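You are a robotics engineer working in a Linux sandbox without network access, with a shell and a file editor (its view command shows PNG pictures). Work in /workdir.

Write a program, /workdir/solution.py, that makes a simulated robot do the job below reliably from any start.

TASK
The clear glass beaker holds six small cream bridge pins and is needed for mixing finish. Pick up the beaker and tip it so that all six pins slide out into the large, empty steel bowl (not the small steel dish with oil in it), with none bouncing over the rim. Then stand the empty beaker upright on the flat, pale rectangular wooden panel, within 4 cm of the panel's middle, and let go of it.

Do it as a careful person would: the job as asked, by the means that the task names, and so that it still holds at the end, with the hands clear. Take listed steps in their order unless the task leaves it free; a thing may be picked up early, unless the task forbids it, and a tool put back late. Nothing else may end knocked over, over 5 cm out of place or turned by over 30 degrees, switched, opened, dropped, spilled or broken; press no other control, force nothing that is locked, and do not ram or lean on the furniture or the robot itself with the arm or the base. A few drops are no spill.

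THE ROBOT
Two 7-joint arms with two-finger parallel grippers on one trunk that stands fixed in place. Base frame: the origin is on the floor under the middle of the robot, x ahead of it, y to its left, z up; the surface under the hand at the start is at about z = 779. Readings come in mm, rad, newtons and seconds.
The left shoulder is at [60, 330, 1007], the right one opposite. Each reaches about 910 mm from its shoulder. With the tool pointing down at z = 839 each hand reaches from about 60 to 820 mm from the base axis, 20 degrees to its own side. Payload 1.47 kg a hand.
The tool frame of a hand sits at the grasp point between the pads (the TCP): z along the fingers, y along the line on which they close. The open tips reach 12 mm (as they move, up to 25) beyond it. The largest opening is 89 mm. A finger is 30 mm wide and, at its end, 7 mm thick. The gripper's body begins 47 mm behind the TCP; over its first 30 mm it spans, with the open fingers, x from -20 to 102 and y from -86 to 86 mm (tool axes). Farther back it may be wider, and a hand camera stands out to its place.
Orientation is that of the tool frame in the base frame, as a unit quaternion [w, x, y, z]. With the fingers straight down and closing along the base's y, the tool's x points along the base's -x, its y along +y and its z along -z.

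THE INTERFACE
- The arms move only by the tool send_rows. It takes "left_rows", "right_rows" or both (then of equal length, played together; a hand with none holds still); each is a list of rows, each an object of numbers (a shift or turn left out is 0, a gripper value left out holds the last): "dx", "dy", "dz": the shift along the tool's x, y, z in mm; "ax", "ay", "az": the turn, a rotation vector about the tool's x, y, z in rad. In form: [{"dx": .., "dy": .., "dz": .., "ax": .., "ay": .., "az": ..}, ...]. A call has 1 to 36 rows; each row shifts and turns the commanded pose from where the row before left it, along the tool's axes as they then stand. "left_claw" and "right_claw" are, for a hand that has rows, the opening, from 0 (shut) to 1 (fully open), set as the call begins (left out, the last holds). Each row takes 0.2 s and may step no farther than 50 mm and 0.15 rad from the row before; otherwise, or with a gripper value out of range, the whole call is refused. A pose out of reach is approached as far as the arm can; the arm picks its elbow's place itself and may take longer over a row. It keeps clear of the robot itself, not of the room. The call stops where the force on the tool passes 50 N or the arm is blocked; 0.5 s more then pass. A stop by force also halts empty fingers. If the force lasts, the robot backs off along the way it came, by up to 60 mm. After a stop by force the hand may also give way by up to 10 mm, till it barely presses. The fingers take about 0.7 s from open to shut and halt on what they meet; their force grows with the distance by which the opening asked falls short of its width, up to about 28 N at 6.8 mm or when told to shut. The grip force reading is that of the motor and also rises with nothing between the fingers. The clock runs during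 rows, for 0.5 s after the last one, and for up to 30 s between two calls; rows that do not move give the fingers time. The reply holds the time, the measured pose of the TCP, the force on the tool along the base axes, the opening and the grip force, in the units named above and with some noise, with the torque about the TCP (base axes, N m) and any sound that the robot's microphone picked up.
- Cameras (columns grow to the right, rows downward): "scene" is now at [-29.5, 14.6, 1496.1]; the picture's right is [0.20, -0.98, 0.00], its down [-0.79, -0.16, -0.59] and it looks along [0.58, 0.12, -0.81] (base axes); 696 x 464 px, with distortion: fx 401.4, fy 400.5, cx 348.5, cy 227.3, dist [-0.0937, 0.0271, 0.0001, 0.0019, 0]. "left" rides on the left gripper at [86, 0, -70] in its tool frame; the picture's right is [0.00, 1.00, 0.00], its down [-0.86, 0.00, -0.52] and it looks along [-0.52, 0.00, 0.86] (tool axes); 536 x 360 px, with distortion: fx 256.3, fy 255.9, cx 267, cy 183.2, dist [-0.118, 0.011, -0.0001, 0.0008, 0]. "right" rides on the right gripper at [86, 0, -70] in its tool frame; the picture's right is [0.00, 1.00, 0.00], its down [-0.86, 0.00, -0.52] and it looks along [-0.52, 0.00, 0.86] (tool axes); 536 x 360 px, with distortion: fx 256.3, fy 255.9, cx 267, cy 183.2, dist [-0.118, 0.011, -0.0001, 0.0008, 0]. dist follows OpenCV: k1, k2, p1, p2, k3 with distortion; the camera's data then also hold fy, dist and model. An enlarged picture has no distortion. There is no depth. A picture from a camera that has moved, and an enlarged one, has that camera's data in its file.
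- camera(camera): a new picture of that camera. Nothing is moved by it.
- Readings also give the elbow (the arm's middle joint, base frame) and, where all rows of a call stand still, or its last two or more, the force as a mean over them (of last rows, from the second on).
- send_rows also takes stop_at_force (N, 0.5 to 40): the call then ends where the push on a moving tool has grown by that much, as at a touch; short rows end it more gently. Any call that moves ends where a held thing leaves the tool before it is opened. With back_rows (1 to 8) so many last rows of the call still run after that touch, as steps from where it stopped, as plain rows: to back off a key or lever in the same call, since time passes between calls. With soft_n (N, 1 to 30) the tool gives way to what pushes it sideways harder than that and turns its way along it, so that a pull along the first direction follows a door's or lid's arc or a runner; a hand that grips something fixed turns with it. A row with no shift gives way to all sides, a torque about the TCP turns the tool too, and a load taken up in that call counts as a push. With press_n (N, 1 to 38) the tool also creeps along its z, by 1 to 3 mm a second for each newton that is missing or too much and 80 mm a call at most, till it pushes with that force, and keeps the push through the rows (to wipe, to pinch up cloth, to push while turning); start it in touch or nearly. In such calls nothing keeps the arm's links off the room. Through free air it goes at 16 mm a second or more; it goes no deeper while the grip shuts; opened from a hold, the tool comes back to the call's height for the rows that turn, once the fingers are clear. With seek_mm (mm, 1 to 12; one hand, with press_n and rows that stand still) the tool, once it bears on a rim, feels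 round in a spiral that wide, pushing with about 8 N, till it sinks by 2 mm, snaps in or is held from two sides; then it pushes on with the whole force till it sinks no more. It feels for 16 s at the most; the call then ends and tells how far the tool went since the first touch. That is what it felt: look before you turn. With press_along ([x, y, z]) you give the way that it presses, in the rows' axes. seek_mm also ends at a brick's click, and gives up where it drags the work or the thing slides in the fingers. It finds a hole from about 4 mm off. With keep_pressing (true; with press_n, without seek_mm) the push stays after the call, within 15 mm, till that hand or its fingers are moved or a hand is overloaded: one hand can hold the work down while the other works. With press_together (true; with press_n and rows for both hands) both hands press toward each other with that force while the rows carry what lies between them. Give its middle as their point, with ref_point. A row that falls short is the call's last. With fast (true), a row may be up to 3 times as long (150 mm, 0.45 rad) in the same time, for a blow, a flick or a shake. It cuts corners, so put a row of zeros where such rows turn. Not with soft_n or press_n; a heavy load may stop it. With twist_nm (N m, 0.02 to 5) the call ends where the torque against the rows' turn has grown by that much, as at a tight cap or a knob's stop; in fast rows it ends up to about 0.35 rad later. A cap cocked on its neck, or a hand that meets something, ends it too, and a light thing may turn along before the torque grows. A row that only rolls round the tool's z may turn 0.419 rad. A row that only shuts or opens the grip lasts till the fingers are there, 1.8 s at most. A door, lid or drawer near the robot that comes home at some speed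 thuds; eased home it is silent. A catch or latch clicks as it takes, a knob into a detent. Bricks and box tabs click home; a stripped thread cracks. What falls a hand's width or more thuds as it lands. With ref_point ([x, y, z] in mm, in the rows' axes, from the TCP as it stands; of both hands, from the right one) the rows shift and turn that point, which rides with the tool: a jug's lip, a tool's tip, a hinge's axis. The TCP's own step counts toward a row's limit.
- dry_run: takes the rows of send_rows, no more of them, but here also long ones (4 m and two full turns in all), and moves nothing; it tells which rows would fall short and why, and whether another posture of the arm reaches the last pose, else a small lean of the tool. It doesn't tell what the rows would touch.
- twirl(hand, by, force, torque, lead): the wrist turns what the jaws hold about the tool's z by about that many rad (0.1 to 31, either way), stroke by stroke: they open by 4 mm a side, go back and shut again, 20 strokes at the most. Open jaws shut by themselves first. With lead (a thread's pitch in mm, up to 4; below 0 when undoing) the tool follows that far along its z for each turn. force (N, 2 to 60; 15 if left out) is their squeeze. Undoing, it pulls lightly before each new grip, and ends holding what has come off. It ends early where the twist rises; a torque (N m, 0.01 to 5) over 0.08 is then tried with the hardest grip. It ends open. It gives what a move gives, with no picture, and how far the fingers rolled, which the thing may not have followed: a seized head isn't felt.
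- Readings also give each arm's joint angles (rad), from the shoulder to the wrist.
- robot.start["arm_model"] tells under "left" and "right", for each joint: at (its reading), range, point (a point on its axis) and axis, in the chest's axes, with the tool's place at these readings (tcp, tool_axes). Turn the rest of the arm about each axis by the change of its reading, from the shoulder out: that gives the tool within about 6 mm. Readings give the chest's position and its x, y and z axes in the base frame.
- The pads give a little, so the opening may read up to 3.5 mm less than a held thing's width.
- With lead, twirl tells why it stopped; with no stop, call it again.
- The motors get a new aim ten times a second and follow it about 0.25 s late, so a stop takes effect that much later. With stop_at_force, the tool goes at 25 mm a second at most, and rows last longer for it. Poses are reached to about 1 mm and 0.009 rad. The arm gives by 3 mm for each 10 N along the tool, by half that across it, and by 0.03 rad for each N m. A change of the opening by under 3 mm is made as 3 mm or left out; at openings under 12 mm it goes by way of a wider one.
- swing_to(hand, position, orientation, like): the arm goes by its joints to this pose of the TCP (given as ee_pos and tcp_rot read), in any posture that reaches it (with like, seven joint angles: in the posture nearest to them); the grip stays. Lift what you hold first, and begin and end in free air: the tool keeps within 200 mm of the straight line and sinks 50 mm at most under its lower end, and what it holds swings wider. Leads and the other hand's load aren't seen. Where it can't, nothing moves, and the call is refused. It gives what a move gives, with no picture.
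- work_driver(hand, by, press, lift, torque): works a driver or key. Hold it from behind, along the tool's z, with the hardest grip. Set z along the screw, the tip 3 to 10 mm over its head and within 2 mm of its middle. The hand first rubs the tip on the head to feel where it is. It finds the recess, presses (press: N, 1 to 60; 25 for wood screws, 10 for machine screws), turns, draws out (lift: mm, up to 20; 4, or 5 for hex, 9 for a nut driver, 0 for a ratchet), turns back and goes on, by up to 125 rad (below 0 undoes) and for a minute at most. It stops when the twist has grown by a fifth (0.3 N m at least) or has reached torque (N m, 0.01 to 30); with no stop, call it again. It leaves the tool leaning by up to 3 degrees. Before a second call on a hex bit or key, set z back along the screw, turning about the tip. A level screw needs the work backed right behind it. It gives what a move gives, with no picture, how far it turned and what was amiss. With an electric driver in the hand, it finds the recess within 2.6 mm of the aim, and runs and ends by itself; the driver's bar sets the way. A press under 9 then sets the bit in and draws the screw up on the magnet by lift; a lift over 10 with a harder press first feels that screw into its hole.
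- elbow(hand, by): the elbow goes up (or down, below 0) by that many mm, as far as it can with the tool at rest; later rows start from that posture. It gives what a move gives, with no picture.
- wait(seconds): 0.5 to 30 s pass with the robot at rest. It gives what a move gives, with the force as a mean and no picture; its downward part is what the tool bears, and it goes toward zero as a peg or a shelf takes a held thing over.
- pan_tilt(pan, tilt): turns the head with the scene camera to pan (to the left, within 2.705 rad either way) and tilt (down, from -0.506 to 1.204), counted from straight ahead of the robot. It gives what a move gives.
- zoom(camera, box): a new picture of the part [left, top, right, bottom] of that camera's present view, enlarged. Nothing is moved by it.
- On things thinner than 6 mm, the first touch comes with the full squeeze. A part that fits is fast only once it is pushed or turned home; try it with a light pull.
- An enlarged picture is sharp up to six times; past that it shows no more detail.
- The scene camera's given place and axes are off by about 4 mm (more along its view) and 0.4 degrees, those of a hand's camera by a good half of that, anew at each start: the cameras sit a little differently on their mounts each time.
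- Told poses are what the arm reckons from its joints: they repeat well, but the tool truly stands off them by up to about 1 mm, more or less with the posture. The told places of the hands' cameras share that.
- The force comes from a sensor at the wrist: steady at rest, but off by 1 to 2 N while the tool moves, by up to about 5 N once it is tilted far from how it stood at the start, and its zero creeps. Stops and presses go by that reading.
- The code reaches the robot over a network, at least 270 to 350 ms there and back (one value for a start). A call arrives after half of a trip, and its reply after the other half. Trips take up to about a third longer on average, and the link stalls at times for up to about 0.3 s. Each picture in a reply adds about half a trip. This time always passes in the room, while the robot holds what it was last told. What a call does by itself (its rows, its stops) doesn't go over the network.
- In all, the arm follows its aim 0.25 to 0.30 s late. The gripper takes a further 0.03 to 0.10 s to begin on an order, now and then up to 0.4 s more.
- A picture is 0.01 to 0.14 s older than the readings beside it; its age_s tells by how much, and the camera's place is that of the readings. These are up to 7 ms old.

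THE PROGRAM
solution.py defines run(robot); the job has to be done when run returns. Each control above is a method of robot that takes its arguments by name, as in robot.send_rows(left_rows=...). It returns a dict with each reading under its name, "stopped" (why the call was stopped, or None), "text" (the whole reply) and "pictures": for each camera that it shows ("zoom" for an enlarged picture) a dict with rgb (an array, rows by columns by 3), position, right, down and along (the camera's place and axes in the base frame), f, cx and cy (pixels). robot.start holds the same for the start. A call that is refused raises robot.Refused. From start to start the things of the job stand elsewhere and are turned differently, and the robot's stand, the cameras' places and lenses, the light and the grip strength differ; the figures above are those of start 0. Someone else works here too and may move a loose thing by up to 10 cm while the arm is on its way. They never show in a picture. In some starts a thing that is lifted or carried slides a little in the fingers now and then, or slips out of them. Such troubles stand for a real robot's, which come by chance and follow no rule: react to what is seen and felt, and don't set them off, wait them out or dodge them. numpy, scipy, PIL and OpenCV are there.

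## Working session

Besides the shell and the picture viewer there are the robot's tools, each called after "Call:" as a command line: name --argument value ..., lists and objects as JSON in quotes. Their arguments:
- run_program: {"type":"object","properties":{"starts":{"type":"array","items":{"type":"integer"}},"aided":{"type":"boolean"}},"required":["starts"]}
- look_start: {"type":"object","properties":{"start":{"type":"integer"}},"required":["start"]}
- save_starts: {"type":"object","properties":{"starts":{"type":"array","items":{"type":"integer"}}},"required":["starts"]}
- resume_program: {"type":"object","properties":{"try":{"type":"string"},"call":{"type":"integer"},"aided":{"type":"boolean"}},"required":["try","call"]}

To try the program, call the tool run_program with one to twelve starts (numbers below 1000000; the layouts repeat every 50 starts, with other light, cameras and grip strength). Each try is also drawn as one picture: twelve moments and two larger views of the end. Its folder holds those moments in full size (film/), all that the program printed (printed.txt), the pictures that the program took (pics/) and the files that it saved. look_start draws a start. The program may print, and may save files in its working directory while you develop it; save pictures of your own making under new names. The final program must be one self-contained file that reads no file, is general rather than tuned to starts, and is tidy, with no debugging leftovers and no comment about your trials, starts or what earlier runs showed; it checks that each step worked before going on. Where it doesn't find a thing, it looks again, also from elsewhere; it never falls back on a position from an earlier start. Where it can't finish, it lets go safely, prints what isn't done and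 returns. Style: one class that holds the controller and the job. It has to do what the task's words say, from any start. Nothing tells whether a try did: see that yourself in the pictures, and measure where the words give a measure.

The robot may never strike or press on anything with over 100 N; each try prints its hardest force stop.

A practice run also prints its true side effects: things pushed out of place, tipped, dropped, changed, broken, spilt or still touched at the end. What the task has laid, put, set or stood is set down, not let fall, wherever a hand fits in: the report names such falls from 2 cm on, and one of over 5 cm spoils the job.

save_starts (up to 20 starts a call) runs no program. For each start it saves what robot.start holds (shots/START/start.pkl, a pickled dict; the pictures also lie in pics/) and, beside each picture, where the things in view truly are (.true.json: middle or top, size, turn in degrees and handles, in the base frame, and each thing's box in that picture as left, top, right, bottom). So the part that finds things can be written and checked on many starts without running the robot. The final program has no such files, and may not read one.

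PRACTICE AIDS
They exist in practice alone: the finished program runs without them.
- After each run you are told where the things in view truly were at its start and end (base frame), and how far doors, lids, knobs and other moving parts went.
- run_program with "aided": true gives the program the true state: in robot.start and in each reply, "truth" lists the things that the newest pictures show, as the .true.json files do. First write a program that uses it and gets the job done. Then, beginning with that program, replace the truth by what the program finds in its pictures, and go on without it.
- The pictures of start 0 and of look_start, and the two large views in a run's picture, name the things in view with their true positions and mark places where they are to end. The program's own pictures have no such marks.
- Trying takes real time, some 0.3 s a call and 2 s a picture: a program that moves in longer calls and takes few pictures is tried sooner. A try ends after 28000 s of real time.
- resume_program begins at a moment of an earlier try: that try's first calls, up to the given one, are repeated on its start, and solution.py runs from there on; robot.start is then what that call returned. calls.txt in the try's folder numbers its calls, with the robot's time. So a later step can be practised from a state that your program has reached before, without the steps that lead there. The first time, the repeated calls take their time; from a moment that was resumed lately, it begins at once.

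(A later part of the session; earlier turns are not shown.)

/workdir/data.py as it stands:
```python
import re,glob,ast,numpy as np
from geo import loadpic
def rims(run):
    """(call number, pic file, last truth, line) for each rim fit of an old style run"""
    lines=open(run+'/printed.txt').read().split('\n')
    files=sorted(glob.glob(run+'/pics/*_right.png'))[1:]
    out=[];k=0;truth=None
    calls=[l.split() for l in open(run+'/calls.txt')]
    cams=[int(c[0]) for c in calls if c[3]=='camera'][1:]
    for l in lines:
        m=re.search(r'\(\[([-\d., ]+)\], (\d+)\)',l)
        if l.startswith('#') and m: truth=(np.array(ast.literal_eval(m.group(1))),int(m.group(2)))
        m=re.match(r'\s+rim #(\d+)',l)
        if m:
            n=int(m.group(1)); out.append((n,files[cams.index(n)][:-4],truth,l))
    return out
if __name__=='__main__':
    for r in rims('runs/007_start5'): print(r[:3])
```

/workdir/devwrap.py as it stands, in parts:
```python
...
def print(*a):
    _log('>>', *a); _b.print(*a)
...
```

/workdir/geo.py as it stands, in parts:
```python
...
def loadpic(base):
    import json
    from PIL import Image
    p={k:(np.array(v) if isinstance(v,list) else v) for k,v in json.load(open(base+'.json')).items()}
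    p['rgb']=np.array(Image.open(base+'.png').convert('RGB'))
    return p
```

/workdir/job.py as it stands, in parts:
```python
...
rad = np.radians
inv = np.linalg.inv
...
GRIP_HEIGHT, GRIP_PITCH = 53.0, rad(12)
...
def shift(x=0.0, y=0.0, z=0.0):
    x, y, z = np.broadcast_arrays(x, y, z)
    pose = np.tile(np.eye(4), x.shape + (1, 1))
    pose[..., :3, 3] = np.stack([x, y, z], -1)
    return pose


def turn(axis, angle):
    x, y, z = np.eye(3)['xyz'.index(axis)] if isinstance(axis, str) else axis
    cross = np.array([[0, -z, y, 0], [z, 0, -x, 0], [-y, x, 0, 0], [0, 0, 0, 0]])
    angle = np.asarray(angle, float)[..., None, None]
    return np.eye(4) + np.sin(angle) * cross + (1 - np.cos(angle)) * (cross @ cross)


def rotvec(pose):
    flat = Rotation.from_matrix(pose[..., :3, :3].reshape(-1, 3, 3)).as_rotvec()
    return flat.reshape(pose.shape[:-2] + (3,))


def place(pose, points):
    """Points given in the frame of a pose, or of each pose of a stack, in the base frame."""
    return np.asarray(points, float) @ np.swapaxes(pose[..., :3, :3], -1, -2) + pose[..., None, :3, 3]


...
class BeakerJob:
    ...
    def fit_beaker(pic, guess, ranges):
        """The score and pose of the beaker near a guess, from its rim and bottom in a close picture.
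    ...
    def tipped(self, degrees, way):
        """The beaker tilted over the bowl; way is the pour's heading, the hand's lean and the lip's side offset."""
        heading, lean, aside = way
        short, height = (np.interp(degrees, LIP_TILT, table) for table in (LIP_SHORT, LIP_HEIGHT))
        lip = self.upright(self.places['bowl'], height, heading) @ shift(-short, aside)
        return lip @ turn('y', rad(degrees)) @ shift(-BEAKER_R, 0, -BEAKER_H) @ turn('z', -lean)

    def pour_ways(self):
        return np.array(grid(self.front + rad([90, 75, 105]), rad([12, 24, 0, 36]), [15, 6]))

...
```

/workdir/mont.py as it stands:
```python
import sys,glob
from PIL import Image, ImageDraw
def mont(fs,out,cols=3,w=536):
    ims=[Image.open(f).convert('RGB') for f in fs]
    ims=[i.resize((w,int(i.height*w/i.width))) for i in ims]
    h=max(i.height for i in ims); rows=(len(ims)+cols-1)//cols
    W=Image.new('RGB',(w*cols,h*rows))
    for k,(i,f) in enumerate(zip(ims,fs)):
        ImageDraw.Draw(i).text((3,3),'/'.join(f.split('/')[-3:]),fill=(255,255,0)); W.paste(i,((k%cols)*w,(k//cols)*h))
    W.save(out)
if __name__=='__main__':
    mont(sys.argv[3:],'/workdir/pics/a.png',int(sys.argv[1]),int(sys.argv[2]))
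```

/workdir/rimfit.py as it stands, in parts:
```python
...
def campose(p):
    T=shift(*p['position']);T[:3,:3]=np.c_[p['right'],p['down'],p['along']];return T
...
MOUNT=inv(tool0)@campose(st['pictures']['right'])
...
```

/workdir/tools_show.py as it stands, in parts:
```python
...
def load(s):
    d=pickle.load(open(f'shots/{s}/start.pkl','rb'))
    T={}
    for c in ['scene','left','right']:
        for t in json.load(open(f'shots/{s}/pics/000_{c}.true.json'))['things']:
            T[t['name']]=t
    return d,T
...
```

Call:
run_program --starts '[40,41,42,43,44,45,46,47,48,49]' --aided false

```text
start 40: the program ran to its end; ended at 108 s after 49 calls; force stops 0; side effects: none; picture: runs/015_start40/film.png
truly, at the start (base frame, mm): mixing beaker middle [445.0, 22.0, 827.0], turned -90.0 degrees; steel parts dish middle [657.0, -293.0, 800.0], turned 118.0 degrees; spruce panel middle [377.0, 260.0, 785.0], turned 128.0 degrees; spare rosewood fretboard middle [585.0, 110.0, 783.0], turned -90.0 degrees
truly, at the end (base frame, mm): mixing beaker middle [374.0, 262.0, 839.0], turned -111.0 degrees; steel parts dish middle [657.0, -293.0, 800.0], turned 118.0 degrees; bridge pin middle [651.0, -265.0, 796.0], turned 76.0 degrees; spruce panel middle [377.0, 260.0, 785.0], turned 128.0 degrees; spare rosewood fretboard middle [585.0, 110.0, 783.0], turned -90.0 degrees; bone saddle blank middle [623.0, -10.0, 781.0], turned -90.0 degrees; bone saddle blank middle [636.0, -13.0, 781.0], turned -90.0 degrees; bone saddle blank middle [650.0, -16.0, 781.0], turned -90.0 degrees; oil dish middle [715.0, 0.0, 791.0], turned -90.0 degrees
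truly, parts that move: bench scale tare button slides from 0 (shut) to 2 (open) mm: -0 at the start, -0 to -0 on the way, -0 at the end; top left small parts cabinet drawer slides from 0 (shut) to 125 (open) mm: 0 at the start, 0 to 0 on the way, 0 at the end; vice jaw slides from 0 (shut) to 80 (open) mm: -0 at the start, -0 to -0 on the way, -0 at the end; vice screw bar turns from 0 (shut) to 200 (open) degrees: -0 at the start, -0 to -0 on the way, -0 at the end; second right small parts cabinet drawer slides from 0 (shut) to 125 (open) mm: 0 at the start, 0 to 0 on the way, 0 at the end; top right small parts cabinet drawer slides from 0 (shut) to 125 (open) mm: 0 at the start, 0 to 0 on the way, 0 at the end
Done: the pins lie in the bowl and the beaker stands on the panel.

start 41: the program ran to its end; ended at 105 s after 49 calls; force stops 0; side effects: none; picture: runs/015_start41/film.png
truly, at the start (base frame, mm): mixing beaker middle [545.0, 72.0, 827.0], turned -90.0 degrees; steel parts dish middle [678.0, -197.0, 800.0], turned -56.0 degrees; spruce panel middle [488.0, 275.0, 785.0], turned -23.0 degrees
truly, at the end (base frame, mm): mixing beaker middle [488.0, 279.0, 839.0], turned -105.0 degrees; steel parts dish middle [678.0, -197.0, 800.0], turned -56.0 degrees; spruce panel middle [488.0, 275.0, 785.0], turned -23.0 degrees; spare rosewood fretboard middle [685.0, 160.0, 783.0], turned -90.0 degrees; bone saddle blank middle [723.0, 40.0, 781.0], turned -90.0 degrees; bone saddle blank middle [737.0, 37.0, 781.0], turned -90.0 degrees; bone saddle blank middle [750.0, 34.0, 781.0], turned -90.0 degrees; oil dish middle [815.0, 50.0, 791.0], turned -90.0 degrees
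truly, parts that move: bench scale tare button slides from 0 (shut) to 2 (open) mm: -0 at the start, -0 to -0 on the way, -0 at the end; vice jaw slides from 0 (shut) to 80 (open) mm: -0 at the start, -0 to -0 on the way, -0 at the end; vice screw bar turns from 0 (shut) to 200 (open) degrees: -0 at the start, -0 to -0 on the way, -0 at the end; second third small parts cabinet drawer slides from 0 (shut) to 125 (open) mm: 0 at the start, 0 to 0 on the way, 0 at the end; top third small parts cabinet drawer slides from 0 (shut) to 125 (open) mm: 0 at the start, 0 to 0 on the way, 0 at the end; third third small parts cabinet drawer slides from 0 (shut) to 125 (open) mm: 0 at the start, 0 to 0 on the way, 0 at the end; second right small parts cabinet drawer slides from 0 (shut) to 125 (open) mm: 0 at the start, 0 to 0 on the way, 0 at the end; third right small parts cabinet drawer slides from 0 (shut) to 125 (open) mm: 0 at the start, 0 to 0 on the way, 0 at the end
Done: the pins lie in the bowl and the beaker stands on the panel.

start 42: the program ran to its end; ended at 195 s after 105 calls; force stops 0; side effects: none; picture: runs/015_start42/film.png
truly, at the start (base frame, mm): mixing beaker middle [545.0, 22.0, 827.0], turned -90.0 degrees; steel parts dish middle [752.0, -241.0, 800.0], turned -177.0 degrees; spruce panel middle [530.0, 308.0, 785.0], turned 116.0 degrees
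truly, at the end (base frame, mm): mixing beaker middle [539.0, 303.0, 839.0], turned -112.0 degrees; steel parts dish middle [752.0, -241.0, 800.0], turned -177.0 degrees; spruce panel middle [530.0, 308.0, 785.0], turned 116.0 degrees; spare rosewood fretboard middle [685.0, 110.0, 783.0], turned -90.0 degrees; bone saddle blank middle [723.0, -10.0, 781.0], turned -90.0 degrees; bone saddle blank middle [736.0, -13.0, 781.0], turned -90.0 degrees; bone saddle blank middle [750.0, -16.0, 781.0], turned -90.0 degrees; polishing cloth middle [803.0, 428.0, 782.0], its own corners [[710.0, 525.0, 784.0], [704.0, 340.0, 782.0], [890.0, 334.0, 783.0], [896.0, 518.0, 782.0]], 100% lying open; oil dish middle [815.0, 0.0, 791.0], turned -90.0 degrees; felt waxing pad middle [910.0, 290.0, 805.0], turned -90.0 degrees
truly, parts that move: bench scale tare button slides from 0 (shut) to 2 (open) mm: -0 at the start, -0 to -0 on the way, -0 at the end; vice jaw slides from 0 (shut) to 80 (open) mm: -0 at the start, -0 to -0 on the way, -0 at the end; vice screw bar turns from 0 (shut) to 200 (open) degrees: -0 at the start, -0 to -0 on the way, -0 at the end; second right small parts cabinet drawer slides from 0 (shut) to 125 (open) mm: 0 at the start, 0 to 0 on the way, 0 at the end; top right small parts cabinet drawer slides from 0 (shut) to 125 (open) mm: 0 at the start, 0 to 0 on the way, 0 at the end; spare tuning machine key turns from 0 (shut) to 360 (open) degrees: 0 at the start, 0 to 0 on the way, 0 at the end
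Setback: the beaker has slid in the fingers.
Setback: the beaker has slid in the fingers.
Done: the pins lie in the bowl and the beaker stands on the panel.

start 43: the program ran to its end; ended at 103 s after 49 calls; force stops 0; side effects: none; picture: runs/015_start43/film.png
truly, at the start (base frame, mm): mixing beaker middle [495.0, -28.0, 827.0], turned -90.0 degrees; steel parts dish middle [751.0, -260.0, 800.0], turned -85.0 degrees; spruce panel middle [459.0, 233.0, 785.0], turned -43.0 degrees
truly, at the end (base frame, mm): mixing beaker middle [458.0, 234.0, 839.0], turned -100.0 degrees; steel parts dish middle [751.0, -260.0, 800.0], turned -85.0 degrees; spruce panel middle [459.0, 233.0, 785.0], turned -43.0 degrees; spare rosewood fretboard middle [635.0, 60.0, 783.0], turned -90.0 degrees; bone saddle blank middle [673.0, -60.0, 781.0], turned -90.0 degrees; bone saddle blank middle [686.0, -63.0, 781.0], turned -90.0 degrees; bone saddle blank middle [700.0, -66.0, 781.0], turned -90.0 degrees; oil dish middle [765.0, -50.0, 791.0], turned -90.0 degrees; polishing cloth middle [753.0, 378.0, 782.0], its own corners [[660.0, 475.0, 784.0], [654.0, 290.0, 782.0], [840.0, 284.0, 783.0], [845.0, 468.0, 782.0]], 100% lying open
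truly, parts that move: bench scale tare button slides from 0 (shut) to 2 (open) mm: -0 at the start, -0 to -0 on the way, -0 at the end; vice jaw slides from 0 (shut) to 80 (open) mm: -0 at the start, -0 to -0 on the way, -0 at the end; second right small parts cabinet drawer slides from 0 (shut) to 125 (open) mm: 0 at the start, 0 to 0 on the way, 0 at the end; second third small parts cabinet drawer slides from 0 (shut) to 125 (open) mm: 0 at the start, 0 to 0 on the way, 0 at the end; top third small parts cabinet drawer slides from 0 (shut) to 125 (open) mm: 0 at the start, 0 to 0 on the way, 0 at the end; third right small parts cabinet drawer slides from 0 (shut) to 125 (open) mm: 0 at the start, 0 to 0 on the way, 0 at the end; third third small parts cabinet drawer slides from 0 (shut) to 125 (open) mm: 0 at the start, 0 to 0 on the way, 0 at the end; top right small parts cabinet drawer slides from 0 (shut) to 125 (open) mm: 0 at the start, 0 to 0 on the way, 0 at the end
Done: the pins lie in the bowl and the beaker stands on the panel.

start 44: the program ran to its end; ended at 106 s after 49 calls; force stops 0; side effects: none; picture: runs/015_start44/film.png
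truly, at the start (base frame, mm): mixing beaker middle [495.0, 22.0, 827.0], turned -90.0 degrees; steel parts dish middle [762.0, -272.0, 800.0], turned -134.0 degrees; spruce panel middle [413.0, 309.0, 785.0], turned -107.0 degrees
truly, at the end (base frame, mm): mixing beaker middle [410.0, 310.0, 839.0], turned -94.0 degrees; steel parts dish middle [762.0, -272.0, 800.0], turned -134.0 degrees; spruce panel middle [413.0, 309.0, 785.0], turned -107.0 degrees; spare rosewood fretboard middle [635.0, 110.0, 783.0], turned -90.0 degrees; bone saddle blank middle [673.0, -10.0, 781.0], turned -90.0 degrees; bone saddle blank middle [686.0, -13.0, 781.0], turned -90.0 degrees; bone saddle blank middle [700.0, -16.0, 781.0], turned -90.0 degrees
truly, parts that move: bench scale tare button slides from 0 (shut) to 2 (open) mm: -0 at the start, -0 to -0 on the way, -0 at the end; vice jaw slides from 0 (shut) to 80 (open) mm: -0 at the start, -0 to -0 on the way, -0 at the end; vice screw bar turns from 0 (shut) to 200 (open) degrees: -0 at the start, -0 to -0 on the way, -0 at the end; bottom right small parts cabinet drawer slides from 0 (shut) to 125 (open) mm: 0 at the start, 0 to 0 on the way, 0 at the end; bottom third small parts cabinet drawer slides from 0 (shut) to 125 (open) mm: 0 at the start, 0 to 0 on the way, 0 at the end; second second small parts cabinet drawer slides from 0 (shut) to 125 (open) mm: 0 at the start, 0 to 0 on the way, 0 at the end; top second small parts cabinet drawer slides from 0 (shut) to 125 (open) mm: 0 at the start, 0 to 0 on the way, 0 at the end; second right small parts cabinet drawer slides from 0 (shut) to 125 (open) mm: 0 at the start, 0 to 0 on the way, 0 at the end
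Done: the pins lie in the bowl and the beaker stands on the panel.

start 45: the program ran to its end; ended at 162 s after 80 calls; force stops 0; side effects: none; picture: runs/015_start45/film.png
truly, at the start (base frame, mm): mixing beaker middle [445.0, 72.0, 827.0], turned -90.0 degrees; steel parts dish middle [708.0, -182.0, 800.0], turned -106.0 degrees; spruce panel middle [378.0, 198.0, 785.0], turned -167.0 degrees
truly, at the end (base frame, mm): mixing beaker middle [378.0, 201.0, 839.0], turned -86.0 degrees; steel parts dish middle [708.0, -182.0, 800.0], turned -106.0 degrees; bridge pin middle [698.0, -151.0, 796.0], turned -128.0 degrees; spruce panel middle [378.0, 198.0, 785.0], turned -167.0 degrees; spare rosewood fretboard middle [585.0, 160.0, 783.0], turned -90.0 degrees; bone saddle blank middle [623.0, 40.0, 781.0], turned -90.0 degrees; bone saddle blank middle [637.0, 37.0, 781.0], turned -90.0 degrees; bone saddle blank middle [650.0, 34.0, 781.0], turned -90.0 degrees; oil dish middle [715.0, 50.0, 791.0], turned -90.0 degrees; felt oiling pad middle [790.0, 60.0, 805.0], turned -90.0 degrees
truly, parts that move: top left small parts cabinet drawer slides from 0 (shut) to 125 (open) mm: 0 at the start, 0 to 0 on the way, 0 at the end; bottom left small parts cabinet drawer slides from 0 (shut) to 125 (open) mm: 0 at the start, 0 to 0 on the way, 0 at the end; vice jaw slides from 0 (shut) to 80 (open) mm: -0 at the start, -0 to -0 on the way, -0 at the end; second right small parts cabinet drawer slides from 0 (shut) to 125 (open) mm: 0 at the start, 0 to 0 on the way, 0 at the end; top right small parts cabinet drawer slides from 0 (shut) to 125 (open) mm: 0 at the start, 0 to 0 on the way, 0 at the end; third right small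 parts cabinet drawer slides from 0 (shut) to 125 (open) mm: 0 at the start, 0 to 0 on the way, 0 at the end; second third small parts cabinet drawer slides from 0 (shut) to 125 (open) mm: 0 at the start, 0 to 0 on the way, 0 at the end; top third small parts cabinet drawer slides from 0 (shut) to 125 (open) mm: 0 at the start, 0 to 0 on the way, 0 at the end
Setback: the beaker has slid in the fingers.
Done: the pins lie in the bowl and the beaker stands on the panel.

start 46: the program ran to its end; ended at 205 s after 107 calls; force stops 0; side effects: none; picture: runs/015_start46/film.png
truly, at the start (base frame, mm): mixing beaker middle [445.0, 22.0, 827.0], turned -90.0 degrees; steel parts dish middle [659.0, -282.0, 800.0], turned 77.0 degrees; spruce panel middle [372.0, 301.0, 785.0], turned 125.0 degrees
truly, at the end (base frame, mm): mixing beaker middle [376.0, 304.0, 839.0], turned -121.0 degrees; steel parts dish middle [659.0, -282.0, 800.0], turned 77.0 degrees; spruce panel middle [372.0, 301.0, 785.0], turned 125.0 degrees; spare rosewood fretboard middle [585.0, 110.0, 783.0], turned -90.0 degrees; bone saddle blank middle [623.0, -10.0, 781.0], turned -90.0 degrees; bone saddle blank middle [636.0, -13.0, 781.0], turned -90.0 degrees; bone saddle blank middle [650.0, -16.0, 781.0], turned -90.0 degrees; polishing cloth middle [703.0, 428.0, 782.0], its own corners [[610.0, 525.0, 784.0], [604.0, 340.0, 782.0], [790.0, 334.0, 783.0], [796.0, 518.0, 782.0]], 100% lying open
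truly, parts that move: bench scale tare button slides from 0 (shut) to 2 (open) mm: -0 at the start, -0 to -0 on the way, -0 at the end; top left small parts cabinet drawer slides from 0 (shut) to 125 (open) mm: 0 at the start, 0 to 0 on the way, 0 at the end; bottom left small parts cabinet drawer slides from 0 (shut) to 125 (open) mm: 0 at the start, 0 to 0 on the way, 0 at the end; vice jaw slides from 0 (shut) to 80 (open) mm: -0 at the start, -0 to -0 on the way, -0 at the end; vice screw bar turns from 0 (shut) to 200 (open) degrees: -0 at the start, -0 to -0 on the way, -0 at the end; top right small parts cabinet drawer slides from 0 (shut) to 125 (open) mm: 0 at the start, 0 to 0 on the way, 0 at the end; second right small parts cabinet drawer slides from 0 (shut) to 125 (open) mm: 0 at the start, 0 to 0 on the way, 0 at the end; third right small parts cabinet drawer slides from 0 (shut) to 125 (open) mm: 0 at the start, 0 to 0 on the way, 0 at the end
Setback: the beaker has slid in the fingers.
Setback: the beaker could not be carried where it should go.
Setback: the beaker could not be carried where it should go.
Done: the pins lie in the bowl and the beaker stands on the panel.

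start 47: the program ran to its end; ended at 104 s after 50 calls; force stops 0; side effects: none; picture: runs/015_start47/film.png
truly, at the start (base frame, mm): mixing beaker middle [445.0, 72.0, 827.0], turned -90.0 degrees; steel parts dish middle [663.0, -185.0, 800.0], turned 92.0 degrees; spruce panel middle [429.0, 424.0, 785.0], turned 126.0 degrees; bone saddle blank middle [623.0, 40.0, 781.0], turned -90.0 degrees; bone saddle blank middle [637.0, 37.0, 781.0], turned -90.0 degrees; bone saddle blank middle [650.0, 34.0, 781.0], turned -90.0 degrees; spare rosewood fretboard middle [585.0, 160.0, 783.0], turned -90.0 degrees
truly, at the end (base frame, mm): mixing beaker middle [430.0, 434.0, 839.0], turned -112.0 degrees; steel parts dish middle [663.0, -185.0, 800.0], turned 92.0 degrees; spruce panel middle [429.0, 424.0, 785.0], turned 126.0 degrees; spare rosewood fretboard middle [585.0, 160.0, 783.0], turned -90.0 degrees; polishing cloth middle [703.0, 478.0, 782.0], its own corners [[610.0, 575.0, 784.0], [604.0, 391.0, 782.0], [790.0, 384.0, 783.0], [795.0, 568.0, 782.0]], 100% lying open; black jack wire middle [601.0, 659.0, 802.0]; output jack middle [620.0, 650.0, 801.0], turned -80.0 degrees; white jack wire middle [639.0, 641.0, 802.0]; jack soldering jig middle [620.0, 650.0, 789.0], turned -80.0 degrees; bone saddle blank middle [623.0, 40.0, 781.0], turned -90.0 degrees; felt waxing pad middle [810.0, 340.0, 805.0], turned -90.0 degrees; bone saddle blank middle [637.0, 37.0, 781.0], turned -90.0 degrees
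truly, parts that move: bench scale tare button slides from 0 (shut) to 2 (open) mm: -0 at the start, -0 to -0 on the way, -0 at the end; bottom left small parts cabinet drawer slides from 0 (shut) to 125 (open) mm: 0 at the start, 0 to 0 on the way, 0 at the end; vice jaw slides from 0 (shut) to 80 (open) mm: -0 at the start, -0 to -0 on the way, -0 at the end; second right small parts cabinet drawer slides from 0 (shut) to 125 (open) mm: 0 at the start, 0 to 0 on the way, 0 at the end; vice screw bar turns from 0 (shut) to 200 (open) degrees: -0 at the start, -0 to -0 on the way, -0 at the end; third right small parts cabinet drawer slides from 0 (shut) to 125 (open) mm: 0 at the start, 0 to 0 on the way, 0 at the end; bottom right small parts cabinet drawer slides from 0 (shut) to 125 (open) mm: 0 at the start, 0 to 0 on the way, 0 at the end; second second small parts cabinet drawer slides from 0 (shut) to 125 (open) mm: 0 at the start, 0 to 0 on the way, 0 at the end
Done: the pins lie in the bowl and the beaker stands on the panel.

start 48: the program ran to its end; ended at 109 s after 53 calls; force stops 0; side effects: none; picture: runs/015_start48/film.png
truly, at the start (base frame, mm): mixing beaker middle [495.0, 72.0, 827.0], turned -90.0 degrees; steel parts dish middle [773.0, -215.0, 800.0], turned 50.0 degrees; spruce panel middle [417.0, 448.0, 785.0], turned -13.0 degrees
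truly, at the end (base frame, mm): mixing beaker middle [418.0, 449.0, 839.0], turned -110.0 degrees; steel parts dish middle [773.0, -215.0, 800.0], turned 50.0 degrees; spruce panel middle [417.0, 448.0, 785.0], turned -13.0 degrees; spare rosewood fretboard middle [635.0, 160.0, 783.0], turned -90.0 degrees; polishing cloth middle [753.0, 478.0, 782.0], its own corners [[660.0, 575.0, 784.0], [654.0, 391.0, 782.0], [840.0, 384.0, 783.0], [845.0, 568.0, 782.0]], 100% lying open; black jack wire middle [651.0, 659.0, 802.0]; output jack middle [670.0, 650.0, 801.0], turned -80.0 degrees; white jack wire middle [689.0, 641.0, 802.0]; jack soldering jig middle [670.0, 650.0, 789.0], turned -80.0 degrees
truly, parts that move: bench scale tare button slides from 0 (shut) to 2 (open) mm: -0 at the start, -0 to -0 on the way, -0 at the end; bottom left small parts cabinet drawer slides from 0 (shut) to 125 (open) mm: 0 at the start, 0 to 0 on the way, 0 at the end; vice jaw slides from 0 (shut) to 80 (open) mm: -0 at the start, -0 to -0 on the way, -0 at the end; vice screw bar turns from 0 (shut) to 200 (open) degrees: -0 at the start, -0 to -0 on the way, -0 at the end; second third small parts cabinet drawer slides from 0 (shut) to 125 (open) mm: 0 at the start, 0 to 0 on the way, 0 at the end; top third small parts cabinet drawer slides from 0 (shut) to 125 (open) mm: 0 at the start, 0 to 0 on the way, 0 at the end; third third small parts cabinet drawer slides from 0 (shut) to 125 (open) mm: 0 at the start, 0 to 0 on the way, 0 at the end; bottom right small parts cabinet drawer slides from 0 (shut) to 125 (open) mm: 0 at the start, 0 to 0 on the way, 0 at the end
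Done: the pins lie in the bowl and the beaker stands on the panel.

start 49: the program ran to its end; ended at 106 s after 49 calls; force stops 0; side effects: none; picture: runs/015_start49/film.png
truly, at the start (base frame, mm): mixing beaker middle [445.0, -28.0, 827.0], turned -90.0 degrees; steel parts dish middle [692.0, -310.0, 800.0], turned 112.0 degrees; spruce panel middle [366.0, 233.0, 785.0], turned 29.0 degrees; bone saddle blank middle [623.0, -60.0, 781.0], turned -90.0 degrees; bone saddle blank middle [636.0, -63.0, 781.0], turned -90.0 degrees
truly, at the end (base frame, mm): mixing beaker middle [363.0, 237.0, 839.0], turned -85.0 degrees; steel parts dish middle [692.0, -310.0, 800.0], turned 112.0 degrees; bridge pin middle [686.0, -343.0, 796.0], turned 105.0 degrees; spruce panel middle [366.0, 233.0, 785.0], turned 29.0 degrees; spare rosewood fretboard middle [585.0, 60.0, 783.0], turned -90.0 degrees; bone saddle blank middle [623.0, -60.0, 781.0], turned -90.0 degrees; bone saddle blank middle [636.0, -63.0, 781.0], turned -90.0 degrees; bone saddle blank middle [650.0, -66.0, 781.0], turned -90.0 degrees; polishing cloth middle [703.0, 378.0, 782.0], its own corners [[610.0, 475.0, 784.0], [604.0, 290.0, 782.0], [790.0, 284.0, 783.0], [795.0, 468.0, 782.0]], 100% lying open; oil dish middle [715.0, -50.0, 791.0], turned -90.0 degrees
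truly, parts that move: bench scale tare button slides from 0 (shut) to 2 (open) mm: -0 at the start, -0 to -0 on the way, -0 at the end; vice jaw slides from 0 (shut) to 80 (open) mm: -0 at the start, -0 to -0 on the way, -0 at the end; second right small parts cabinet drawer slides from 0 (shut) to 125 (open) mm: 0 at the start, 0 to 0 on the way, 0 at the end; top right small parts cabinet drawer slides from 0 (shut) to 125 (open) mm: 0 at the start, 0 to 0 on the way, 0 at the end; vice screw bar turns from 0 (shut) to 200 (open) degrees: -0 at the start, -0 to -0 on the way, -0 at the end; third right small parts cabinet drawer slides from 0 (shut) to 125 (open) mm: 0 at the start, 0 to 0 on the way, 0 at the end
Done: the pins lie in the bowl and the beaker stands on the panel.
```

```bash
cd /workdir && cat runs/015_start46/calls.txt | cut -c1-190 | sed -n 14,62p; ls runs/015_start46 runs/015_start46/film; echo; ls runs/015_start48/pics | grep png | tr '\n' ' '
```

```text
14 23.7 s camera
15 26.3 s send_rows
16 26.6 s camera
17 29.2 s send_rows
18 31.7 s send_rows
19 32.0 s camera
20 34.1 s camera
21 36.9 s send_rows
22 37.2 s camera
23 42.7 s send_rows
24 43.1 s camera
25 46.8 s send_rows
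26 49.1 s send_rows
27 51.1 s send_rows
28 51.5 s zoom
29 52.0 s zoom
30 52.4 s zoom
31 53.7 s send_rows
32 55.0 s pan_tilt
33 55.4 s camera
34 56.9 s swing_to
35 58.3 s send_rows
36 58.7 s camera
37 59.2 s camera
38 64.5 s send_rows
39 64.9 s camera
40 68.2 s send_rows
41 68.6 s camera
42 71.3 s send_rows
43 71.6 s camera
44 74.4 s send_rows
45 76.8 s send_rows
46 77.2 s camera
47 83.8 s send_rows
48 84.2 s camera
49 90.9 s send_rows
50 91.2 s camera
51 94.7 s send_rows
52 95.0 s camera
53 99.7 s send_rows
54 100.1 s camera
55 104.2 s send_rows
56 106.5 s send_rows
57 107.9 s send_rows
58 108.3 s zoom
59 108.8 s zoom
60 109.2 s zoom
61 110.6 s send_rows
62 111.9 s pan_tilt
runs/015_start46:
calls.txt
film
film.png
pics
printed.txt
solution.py

runs/015_start46/film:
00_0s.png
01_14s.png
02_26s.png
03_43s.png
04_55s.png
05_71s.png
06_91s.png
07_106s.png
08_128s.png
09_161s.png
10_184s.png
11_205s.png

000_left.png 000_right.png 000_scene.png 001_zoom.png 002_zoom.png 003_zoom.png 007_scene.png 010_right.png 012_right.png 015_right.png 017_right.png 020_right.png 024_right.png 027_right.png 028_right.png 031_right.png 032_right.png 035_right.png 038_right.png 041_right.png 042_right.png 043_zoom.png 046_right.png 047_zoom.png 050_right.png 051_zoom.png 053_right.png 054_zoom.png 056_zoom.png 058_right.png 061_right.png 066_right.png 068_zoom.png 
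```

View /workdir/runs/015_start46/film.png

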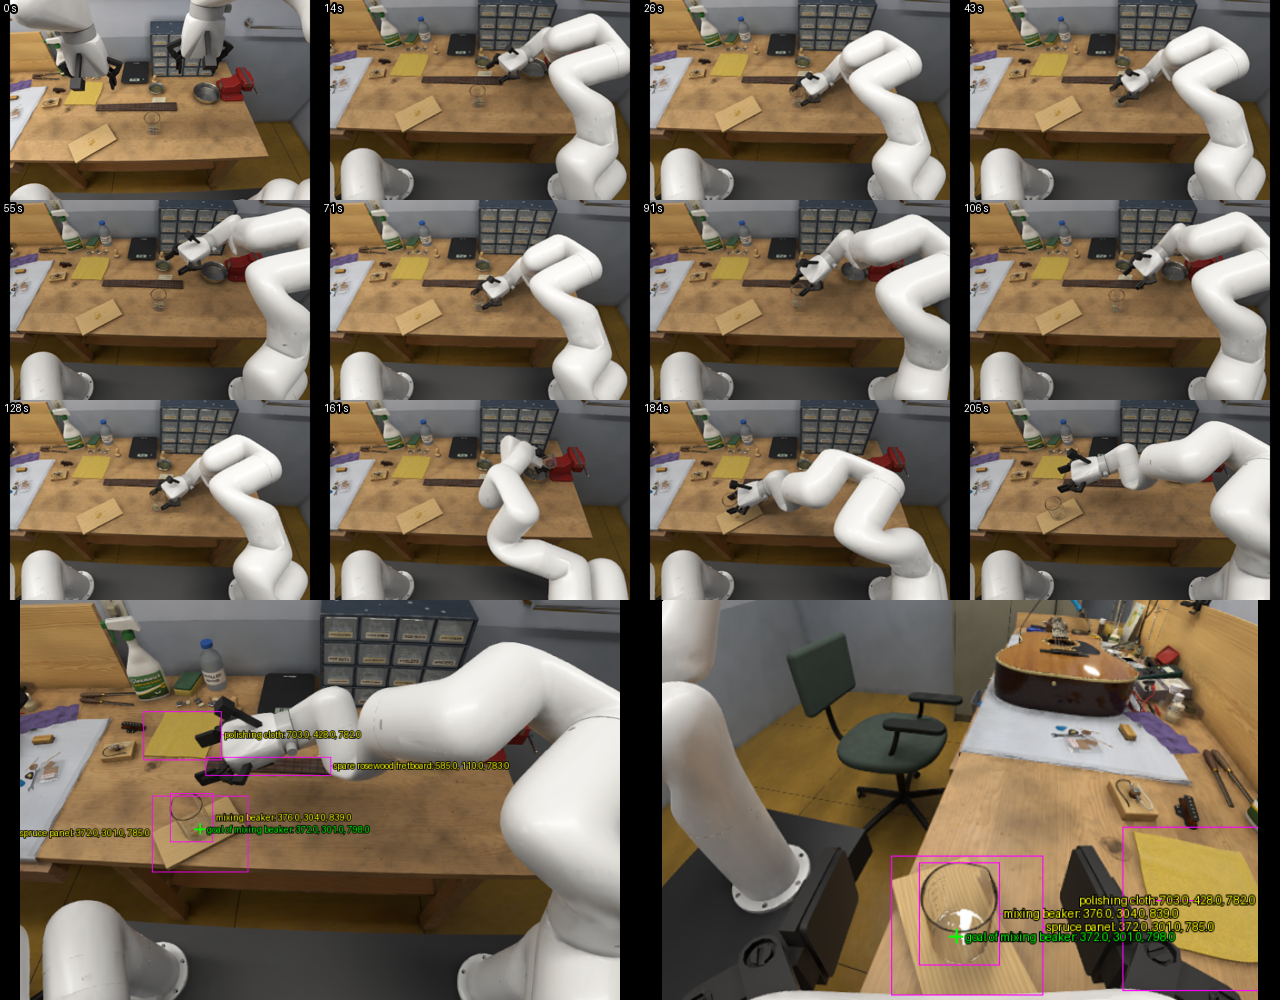

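```bash
cd /workdir && ls runs/015_start46/pics | grep png | tr '\n' ' '; cat > solution.py <<'EOF'
def run(robot):
    print(robot.start['text'][:1500])
EOF
```

```text
000_left.png 000_right.png 000_scene.png 001_zoom.png 002_zoom.png 003_zoom.png 007_scene.png 010_right.png 011_right.png 015_right.png 017_right.png 020_right.png 024_right.png 025_right.png 028_right.png 031_right.png 036_zoom.png 037_zoom.png 038_zoom.png 042_scene.png 045_right.png 046_right.png 049_right.png 051_right.png 054_right.png 058_right.png 061_right.png 064_right.png 066_right.png 069_right.png 074_zoom.png 075_zoom.png 076_zoom.png 079_scene.png 082_right.png 083_right.png 086_right.png 088_right.png 091_right.png 094_right.png 097_right.png 098_right.png 100_right.png 102_right.png 104_right.png 107_right.png 109_right.png 110_right.png 112_zoom.png 114_right.png 115_zoom.png 118_right.png 119_zoom.png 120_zoom.png 122_right.png 125_right.png 129_right.png 132_zoom.png 
```

Call:
resume_program --try "015_start46" --call 47 --aided true

```text
start 46: the program ran to its end; ended at 84 s after 0 calls; force stops 0; side effects: mixing beaker tipped; mixing beaker is still touched; picture: runs/016_start46/film.png
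truly, at the start (base frame, mm): mixing beaker middle [445.0, 22.0, 827.0], turned -90.0 degrees; steel parts dish middle [659.0, -282.0, 800.0], turned 77.0 degrees; spruce panel middle [372.0, 301.0, 785.0], turned 125.0 degrees
truly, at the end (base frame, mm): mixing beaker middle [657.0, -424.0, 942.0], turned -151.0 degrees; steel parts dish middle [659.0, -282.0, 800.0], turned 77.0 degrees; bridge pin middle [673.0, -442.0, 906.0], turned -148.0 degrees; bridge pin middle [644.0, -435.0, 897.0], turned -148.0 degrees; bridge pin middle [644.0, -440.0, 901.0], turned -155.0 degrees; bridge pin middle [641.0, -448.0, 907.0], turned -154.0 degrees; bridge pin middle [669.0, -439.0, 903.0], turned -140.0 degrees; bridge pin middle [664.0, -437.0, 901.0], turned -132.0 degrees; spruce panel middle [372.0, 301.0, 785.0], turned 125.0 degrees; vice jaw middle [700.0, -491.0, 849.0], slid to -0.0 (shut 0.0, open 80.0); odd screw bag middle [877.0, -315.0, 1024.0], turned -90.0 degrees; spacer bag middle [877.0, -316.0, 947.0], turned -90.0 degrees; vice screw bar middle [700.0, -565.0, 826.0], turned to -0.0 degrees (shut 0.0, open 200.0); strap screw bag middle [876.0, -316.0, 877.0], turned -90.0 degrees; top right small parts cabinet drawer middle [910.0, -316.0, 1027.0], slid to 0.0 (shut 0.0, open 125.0); second right small parts cabinet drawer middle [910.0, -316.0, 954.0], slid to 0.0 (shut 0.0, open 125.0)
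truly, parts that move: bench scale tare button slides from 0 (shut) to 2 (open) mm: -0 at the start, -0 to -0 on the way, -0 at the end; top left small parts cabinet drawer slides from 0 (shut) to 125 (open) mm: 0 at the start, 0 to 0 on the way, 0 at the end; vice jaw slides from 0 (shut) to 80 (open) mm: -0 at the start, -0 to -0 on the way, -0 at the end; vice screw bar turns from 0 (shut) to 200 (open) degrees: -0 at the start, -0 to -0 on the way, -0 at the end; top right small parts cabinet drawer slides from 0 (shut) to 125 (open) mm: 0 at the start, 0 to 0 on the way, 0 at the end; second right small parts cabinet drawer slides from 0 (shut) to 125 (open) mm: 0 at the start, 0 to 0 on the way, 0 at the end; third right small parts cabinet drawer slides from 0 (shut) to 125 (open) mm: 0 at the start, 0 to 0 on the way, 0 at the end; top third small parts cabinet drawer slides from 0 (shut) to 125 (open) mm: 0 at the start, 0 to 0 on the way, 0 at the end
time: 83.8
left_ee_pos: [309.6, 460.1, 1227.3]
left_tcp_rot: [0.001, 0.001, 1.0, 0.0]
left_contact_force: [0.1, 0.3, 0.1]
left_wrist_torque: [-0.04, 0.02, 0.0]
left_opening: 88.8
left_finger_force: 0.1
left_joint angles: [1.103, -0.899, -0.606, 1.67, -0.579, 2.187, -2.808]
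left_elbow: [-5.0, 524.0, 1222.9]
right_ee_pos: [650.9, -386.4, 992.6]
right_tcp_rot: [-0.075, 0.712, 0.665, 0.211]
right_contact_force: [-3.1, 4.8, 6.1]
right_wrist_torque: [0.21, 0.33, -0.1]
right_opening: 68.8
right_finger_force: 27.8
right_joint angles: [0.62, 0.602, -1.176, 1.583, 1.019, 1.429, -2.215]
right_elbow: [237.0, -262.9, 1237.0]
right joints allow a turn about the tool's z of: [5.236, -0.873]
chest position: [-0.1, 0.3, 1007.2]
chest axes: [[1.0, 0.0, 0.0002], [0.0, 1.0, -0.0002], [-0.0002, 0.0002, 1.0]]
head pan, tilt: [0.033, 0.939]
```

Call:
resume_program --try "015_start46" --call 49 --aided true

```text
start 46: the program ran to its end; ended at 89 s after 0 calls; force stops 0; side effects: none; picture: runs/017_start46/film.png
truly, at the start (base frame, mm): mixing beaker middle [445.0, 22.0, 827.0], turned -90.0 degrees; steel parts dish middle [659.0, -282.0, 800.0], turned 77.0 degrees; spruce panel middle [372.0, 301.0, 785.0], turned 125.0 degrees
truly, at the end (base frame, mm): mixing beaker middle [484.0, -60.0, 827.0], turned -111.0 degrees; steel parts dish middle [659.0, -282.0, 800.0], turned 77.0 degrees; spruce panel middle [372.0, 301.0, 785.0], turned 125.0 degrees
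truly, parts that move: bench scale tare button slides from 0 (shut) to 2 (open) mm: -0 at the start, -0 to -0 on the way, -0 at the end
time: 88.4
left_ee_pos: [309.8, 459.8, 1227.4]
left_tcp_rot: [0.001, 0.001, 1.0, 0.001]
left_contact_force: [0.1, 0.2, 0.4]
left_wrist_torque: [-0.04, 0.02, 0.0]
left_opening: 88.8
left_finger_force: 0.1
left_joint angles: [1.103, -0.899, -0.606, 1.67, -0.579, 2.187, -2.808]
left_elbow: [-5.0, 524.0, 1222.9]
right_ee_pos: [174.7, 98.4, 1127.9]
right_tcp_rot: [-0.666, 0.116, 0.678, 0.29]
right_contact_force: [0.9, -0.3, -0.2]
right_wrist_torque: [0.02, 0.03, 0.04]
right_opening: 0.0
right_finger_force: 20.9
right_joint angles: [1.105, 0.009, -0.412, 2.194, 1.44, 1.845, -2.454]
right_elbow: [102.0, -293.9, 1300.0]
right joints allow a turn about the tool's z of: [5.411, -0.524]
chest position: [0.1, 0.0, 1007.2]
chest axes: [[1.0, 0.0, 0.0], [0.0, 1.0, 0.0001], [0.0, -0.0001, 1.0]]
head pan, tilt: [0.033, 0.939]
```

```bash
cd /workdir && cp job.py solution.py && cmp solution.py runs/015_start46/solution.py && echo restored
```

```text
restored
```

```bash
cd /workdir && python3 mont.py 3 536 runs/015_start46/pics/{054,058,061,064,066,069}_right.png && python3 - <<'EOF'
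from job import *
from geo import loadpic
from rimfit import MOUNT, campose
np.set_printoptions(precision=1,suppress=True,linewidth=200)
sg=shift(-4, 0, GRIP_HEIGHT) @ turn('y', np.pi / 2 + GRIP_PITCH) @ turn('z', np.pi)
for n in ('054','058','061','064','066','069','082'):
    p=loadpic('runs/015_start46/pics/%s_right'%n); T=campose(p)@inv(MOUNT); ideal=T@inv(sg)
    s,B=BeakerJob.fit_beaker(p,ideal,[(-14, 14), (-2, 2), (-56, 40), rad([-57, 21])])
    rel=inv(ideal)@B
    print(n,'tcp',T[:3,3],'z',T[:3,2]*100,'score %.2f'%s,'in hand',place(rel,[[0,0,GRIP_HEIGHT]])[0]-[0,0,GRIP_HEIGHT],'pitch %.0f'%np.degrees(rotvec(rel)[1]),'foot',B[:3,3],'tilt %.0f'%np.degrees(np.arccos(min(1,B[2,2]))))
EOF
```

```text
054 tcp [445.1  15.2 831.4] z [-52.3  82.7 -20.7] score 0.66 in hand [ 1.  -0.8  0. ] pitch -1 foot [442.5  20.8 778.4] tilt 1
058 tcp [444.8  14.9 876.2] z [-52.3  82.7 -20.7] score 0.61 in hand [ 1.8 -0.2 -0.5] pitch -0 foot [441.7  20.2 822.7] tilt 0
061 tcp [ 650.1 -386.7  992.6] z [ 20.2  38.7 -90. ] score 0.56 in hand [ 17.9  -0.3 -56.7] pitch -19 foot [ 659.9 -451.7  899.7] tilt 36
064 tcp [441.9  14.8 932.1] z [-45.8  72.4 -51.5] score 0.64 in hand [ 24.7  -0.3 -54.1] pitch -25 foot [434.1  27.4 818.9] tilt 6
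066 tcp [443.   17.9 907.2] z [-46.3  72.8 -50.5] score 0.66 in hand [ 24.5  -0.3 -54.2] pitch -25 foot [434.3  31.2 794.1] tilt 6
069 tcp [443.4  17.5 894.3] z [-45.8  72.4 -51.6] score 0.65 in hand [ 23.1  -1.8 -54.9] pitch -25 foot [437.9  29.3 780.8] tilt 6
082 tcp [487.8 -36.9 941.6] z [-53.5  81.9 -20.5] score 0.32 in hand [ 18.9   5.5 -12.3] pitch -42 foot [451.3   8.8 889.8] tilt 42
```

View /workdir/pics/a.png

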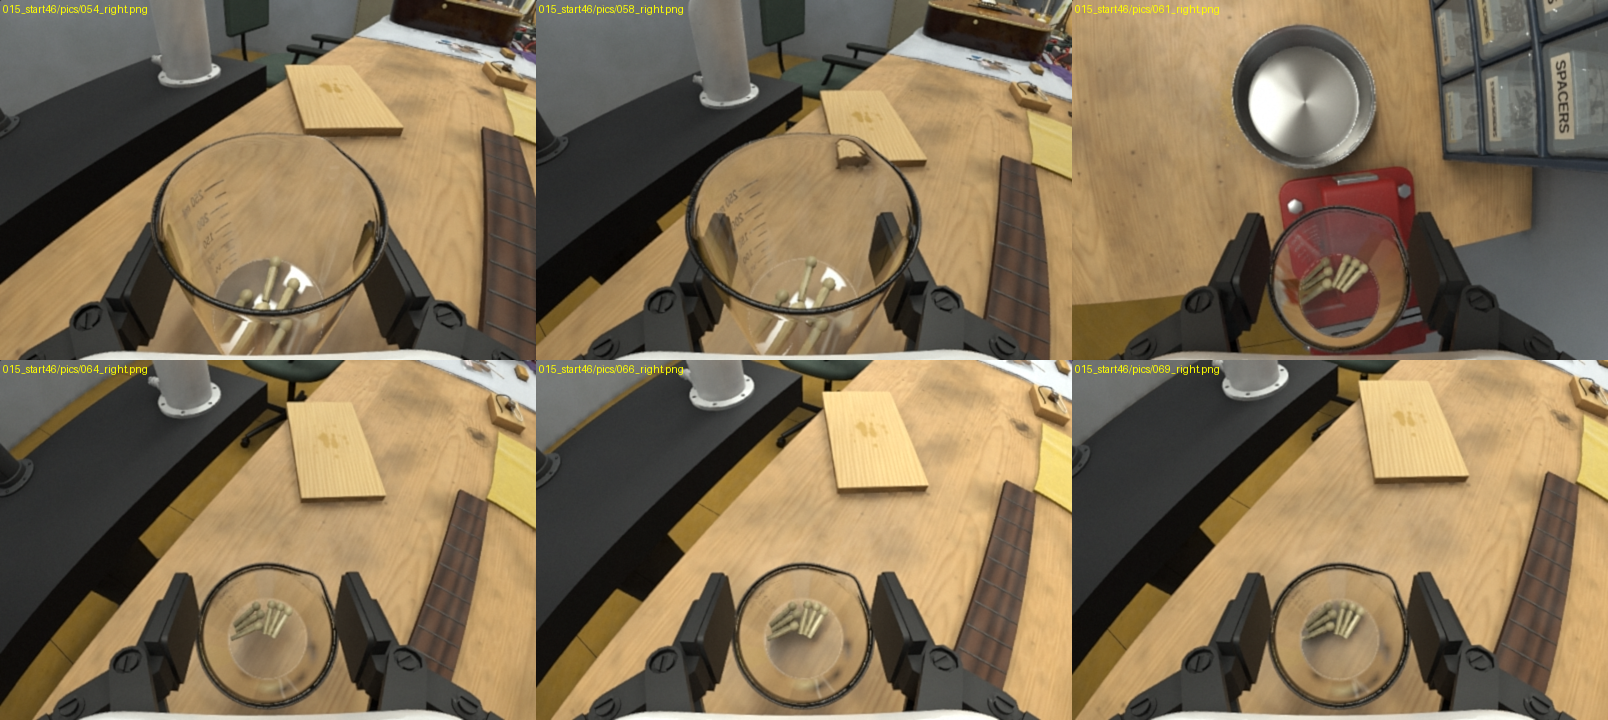

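```bash
cd /workdir && python3 - <<'EOF'
from job import *
from geo import loadpic
from rimfit import MOUNT, campose
np.set_printoptions(precision=1,suppress=True,linewidth=200)
sg=shift(-4, 0, GRIP_HEIGHT) @ turn('y', np.pi / 2 + GRIP_PITCH) @ turn('z', np.pi)
class J(BeakerJob):
    def __init__(s): s.places={'bowl':np.array([659.,-282.])}; s.front=0.0
j=J(); ways=j.pour_ways(); G=j.tipped(55,ways)@sg
for n in ('061','097'):
    T=campose(loadpic('runs/015_start46/pics/%s_right'%n))@inv(MOUNT)
    M=inv(T)@G; a=np.linalg.norm(rotvec(M),axis=1); d=np.linalg.norm(M[:,:3,3],axis=1)
    for k in np.argsort(a*200+d)[:2]: print(n,T[:3,3],'goal',G[k,:3,3],'way',np.degrees(ways[:2,k]),ways[2,k],'miss %.1f mm %.3f rad'%(d[k],a[k]))
EOF
cat job.py > solution.py; cat >> solution.py <<'EOF'
def run(robot):
    s = robot.start
    print('stopped', s.get('stopped'))
    def show(tag, r): print(tag, r['time'], r['right_ee_pos'], r['right_tcp_rot'], r['right_contact_force'], r['right_wrist_torque'], r['right_opening'], r['right_finger_force'], r.get('stopped'))
    show('start', s)
    show('wait', robot.wait(seconds=1))
    R = Rotation.from_quat(np.roll(s['right_tcp_rot'], -1)).as_matrix(); d = R.T @ [0, 0, 10]
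    for _ in range(3):
        show('up', robot.send_rows(right_rows=[dict(dx=d[0], dy=d[1], dz=d[2]), {}, {}]))
EOF
```

```text
061 [ 650.1 -386.7  992.6] goal [ 652.2 -397.9  987.4] way [90. 12.] 6.0 miss 12.6 mm 0.017 rad
061 [ 650.1 -386.7  992.6] goal [ 643.2 -397.9  987.4] way [90. 12.] 15.0 miss 14.2 mm 0.017 rad
097 [ 628.1 -384.   986.7] goal [ 621.7 -391.8  987.1] way [75. 24.] 6.0 miss 10.2 mm 0.021 rad
097 [ 628.1 -384.   986.7] goal [ 613.  -389.5  987.1] way [75. 24.] 15.0 miss 16.1 mm 0.021 rad
```

Call:
resume_program --try "015_start46" --call 47 --aided true

```text
start 46: the program ran to its end; ended at 90 s after 4 calls; force stops 0; side effects: mixing beaker tipped; mixing beaker is still touched; picture: runs/018_start46/film.png
truly, at the start (base frame, mm): mixing beaker middle [445.0, 22.0, 827.0], turned -90.0 degrees; steel parts dish middle [659.0, -282.0, 800.0], turned 77.0 degrees; spruce panel middle [372.0, 301.0, 785.0], turned 125.0 degrees
truly, at the end (base frame, mm): mixing beaker middle [657.0, -425.0, 966.0], turned -149.0 degrees; steel parts dish middle [659.0, -282.0, 800.0], turned 77.0 degrees; bridge pin middle [661.0, -446.0, 931.0], turned -158.0 degrees; bridge pin middle [642.0, -437.0, 923.0], turned -138.0 degrees; bridge pin middle [654.0, -435.0, 922.0], turned -142.0 degrees; bridge pin middle [641.0, -451.0, 932.0], turned -137.0 degrees; bridge pin middle [668.0, -438.0, 926.0], turned -153.0 degrees; bridge pin middle [663.0, -435.0, 923.0], turned -146.0 degrees; spruce panel middle [372.0, 301.0, 785.0], turned 125.0 degrees; vice jaw middle [700.0, -491.0, 849.0], slid to -0.0 (shut 0.0, open 80.0); odd screw bag middle [877.0, -315.0, 1024.0], turned -90.0 degrees; spacer bag middle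 [877.0, -316.0, 947.0], turned -90.0 degrees; top right small parts cabinet drawer middle [910.0, -316.0, 1027.0], slid to 0.0 (shut 0.0, open 125.0); second right small parts cabinet drawer middle [910.0, -316.0, 954.0], slid to 0.0 (shut 0.0, open 125.0); strap screw bag middle [876.0, -316.0, 877.0], turned -90.0 degrees; rod nut bag middle [877.0, -218.0, 1021.0], turned -90.0 degrees
truly, parts that move: top right small parts cabinet drawer slides from 0 (shut) to 125 (open) mm: 0 at the start, 0 to 0 on the way, 0 at the end; second right small parts cabinet drawer slides from 0 (shut) to 125 (open) mm: 0 at the start, 0 to 0 on the way, 0 at the end; third right small parts cabinet drawer slides from 0 (shut) to 125 (open) mm: 0 at the start, 0 to 0 on the way, 0 at the end; top third small parts cabinet drawer slides from 0 (shut) to 125 (open) mm: 0 at the start, 0 to 0 on the way, 0 at the end; vice jaw slides from 0 (shut) to 80 (open) mm: -0 at the start, -0 to -0 on the way, -0 at the end
stopped None
start 83.8 [650.7, -386.8, 992.4] [-0.076, 0.711, 0.666, 0.21] [-2.7, 4.1, 5.9] [0.12, 0.27, -0.09] 68.5 27.5 None
wait 85.7 [650.9, -386.7, 992.4] [-0.076, 0.711, 0.667, 0.211] [-1.9, 4.1, 6.3] [0.23, 0.26, -0.02] 68.5 27.4 None
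up 87.1 [650.2, -388.7, 998.4] [-0.073, 0.711, 0.667, 0.209] [0.1, -0.2, -0.7] [0.06, 0.04, 0.02] 68.5 26.9 None
up 88.5 [650.2, -388.7, 1008.8] [-0.073, 0.711, 0.667, 0.209] [0.1, 0.1, -0.9] [0.02, 0.02, 0.0] 68.5 26.9 None
up 90.0 [650.2, -388.7, 1018.5] [-0.073, 0.711, 0.667, 0.209] [0.5, -0.1, -1.2] [0.06, 0.08, 0.03] 68.5 27.4 None
```

```bash
cd /workdir && cp job.py solution.py && cmp solution.py runs/015_start46/solution.py && echo restored
```

```text
restored
```

```bash
cd /workdir && cat > verify.py <<'EOF'
import sys,glob,json,numpy as np
from PIL import Image,ImageDraw
T=[]
for r in sorted(glob.glob('runs/%s_start*'%sys.argv[1]),key=lambda r:int(r.split('start')[1])):
    Z=[f for f in sorted(glob.glob(r+'/pics/*_zoom.json')) if json.load(open(f))['position'][2]<1200 and json.load(open(f))['along'][2]<-0.85 and json.load(open(f))['position'][1]<-100]
    im=Image.open(Z[-1][:-5]+'.png').convert('RGB') if Z else Image.new('RGB',(10,10))
    w,h=im.size; s=min(w,h); im=im.crop(((w-s)//2,(h-s)//2,(w+s)//2,(h+s)//2)).resize((330,330),Image.LANCZOS)
    ImageDraw.Draw(im).text((4,4),r[5:]+' %d'%len(Z),fill=(255,255,0)); T.append(np.array(im))
n=5 if len(T)==10 else 4
while len(T)%n: T.append(T[0]*0)
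Image.fromarray(np.vstack([np.hstack(T[i:i+n]) for i in range(0,len(T),n)])).save('pics/a.png')
EOF
python3 verify.py 015
```

```text
(no output)
```

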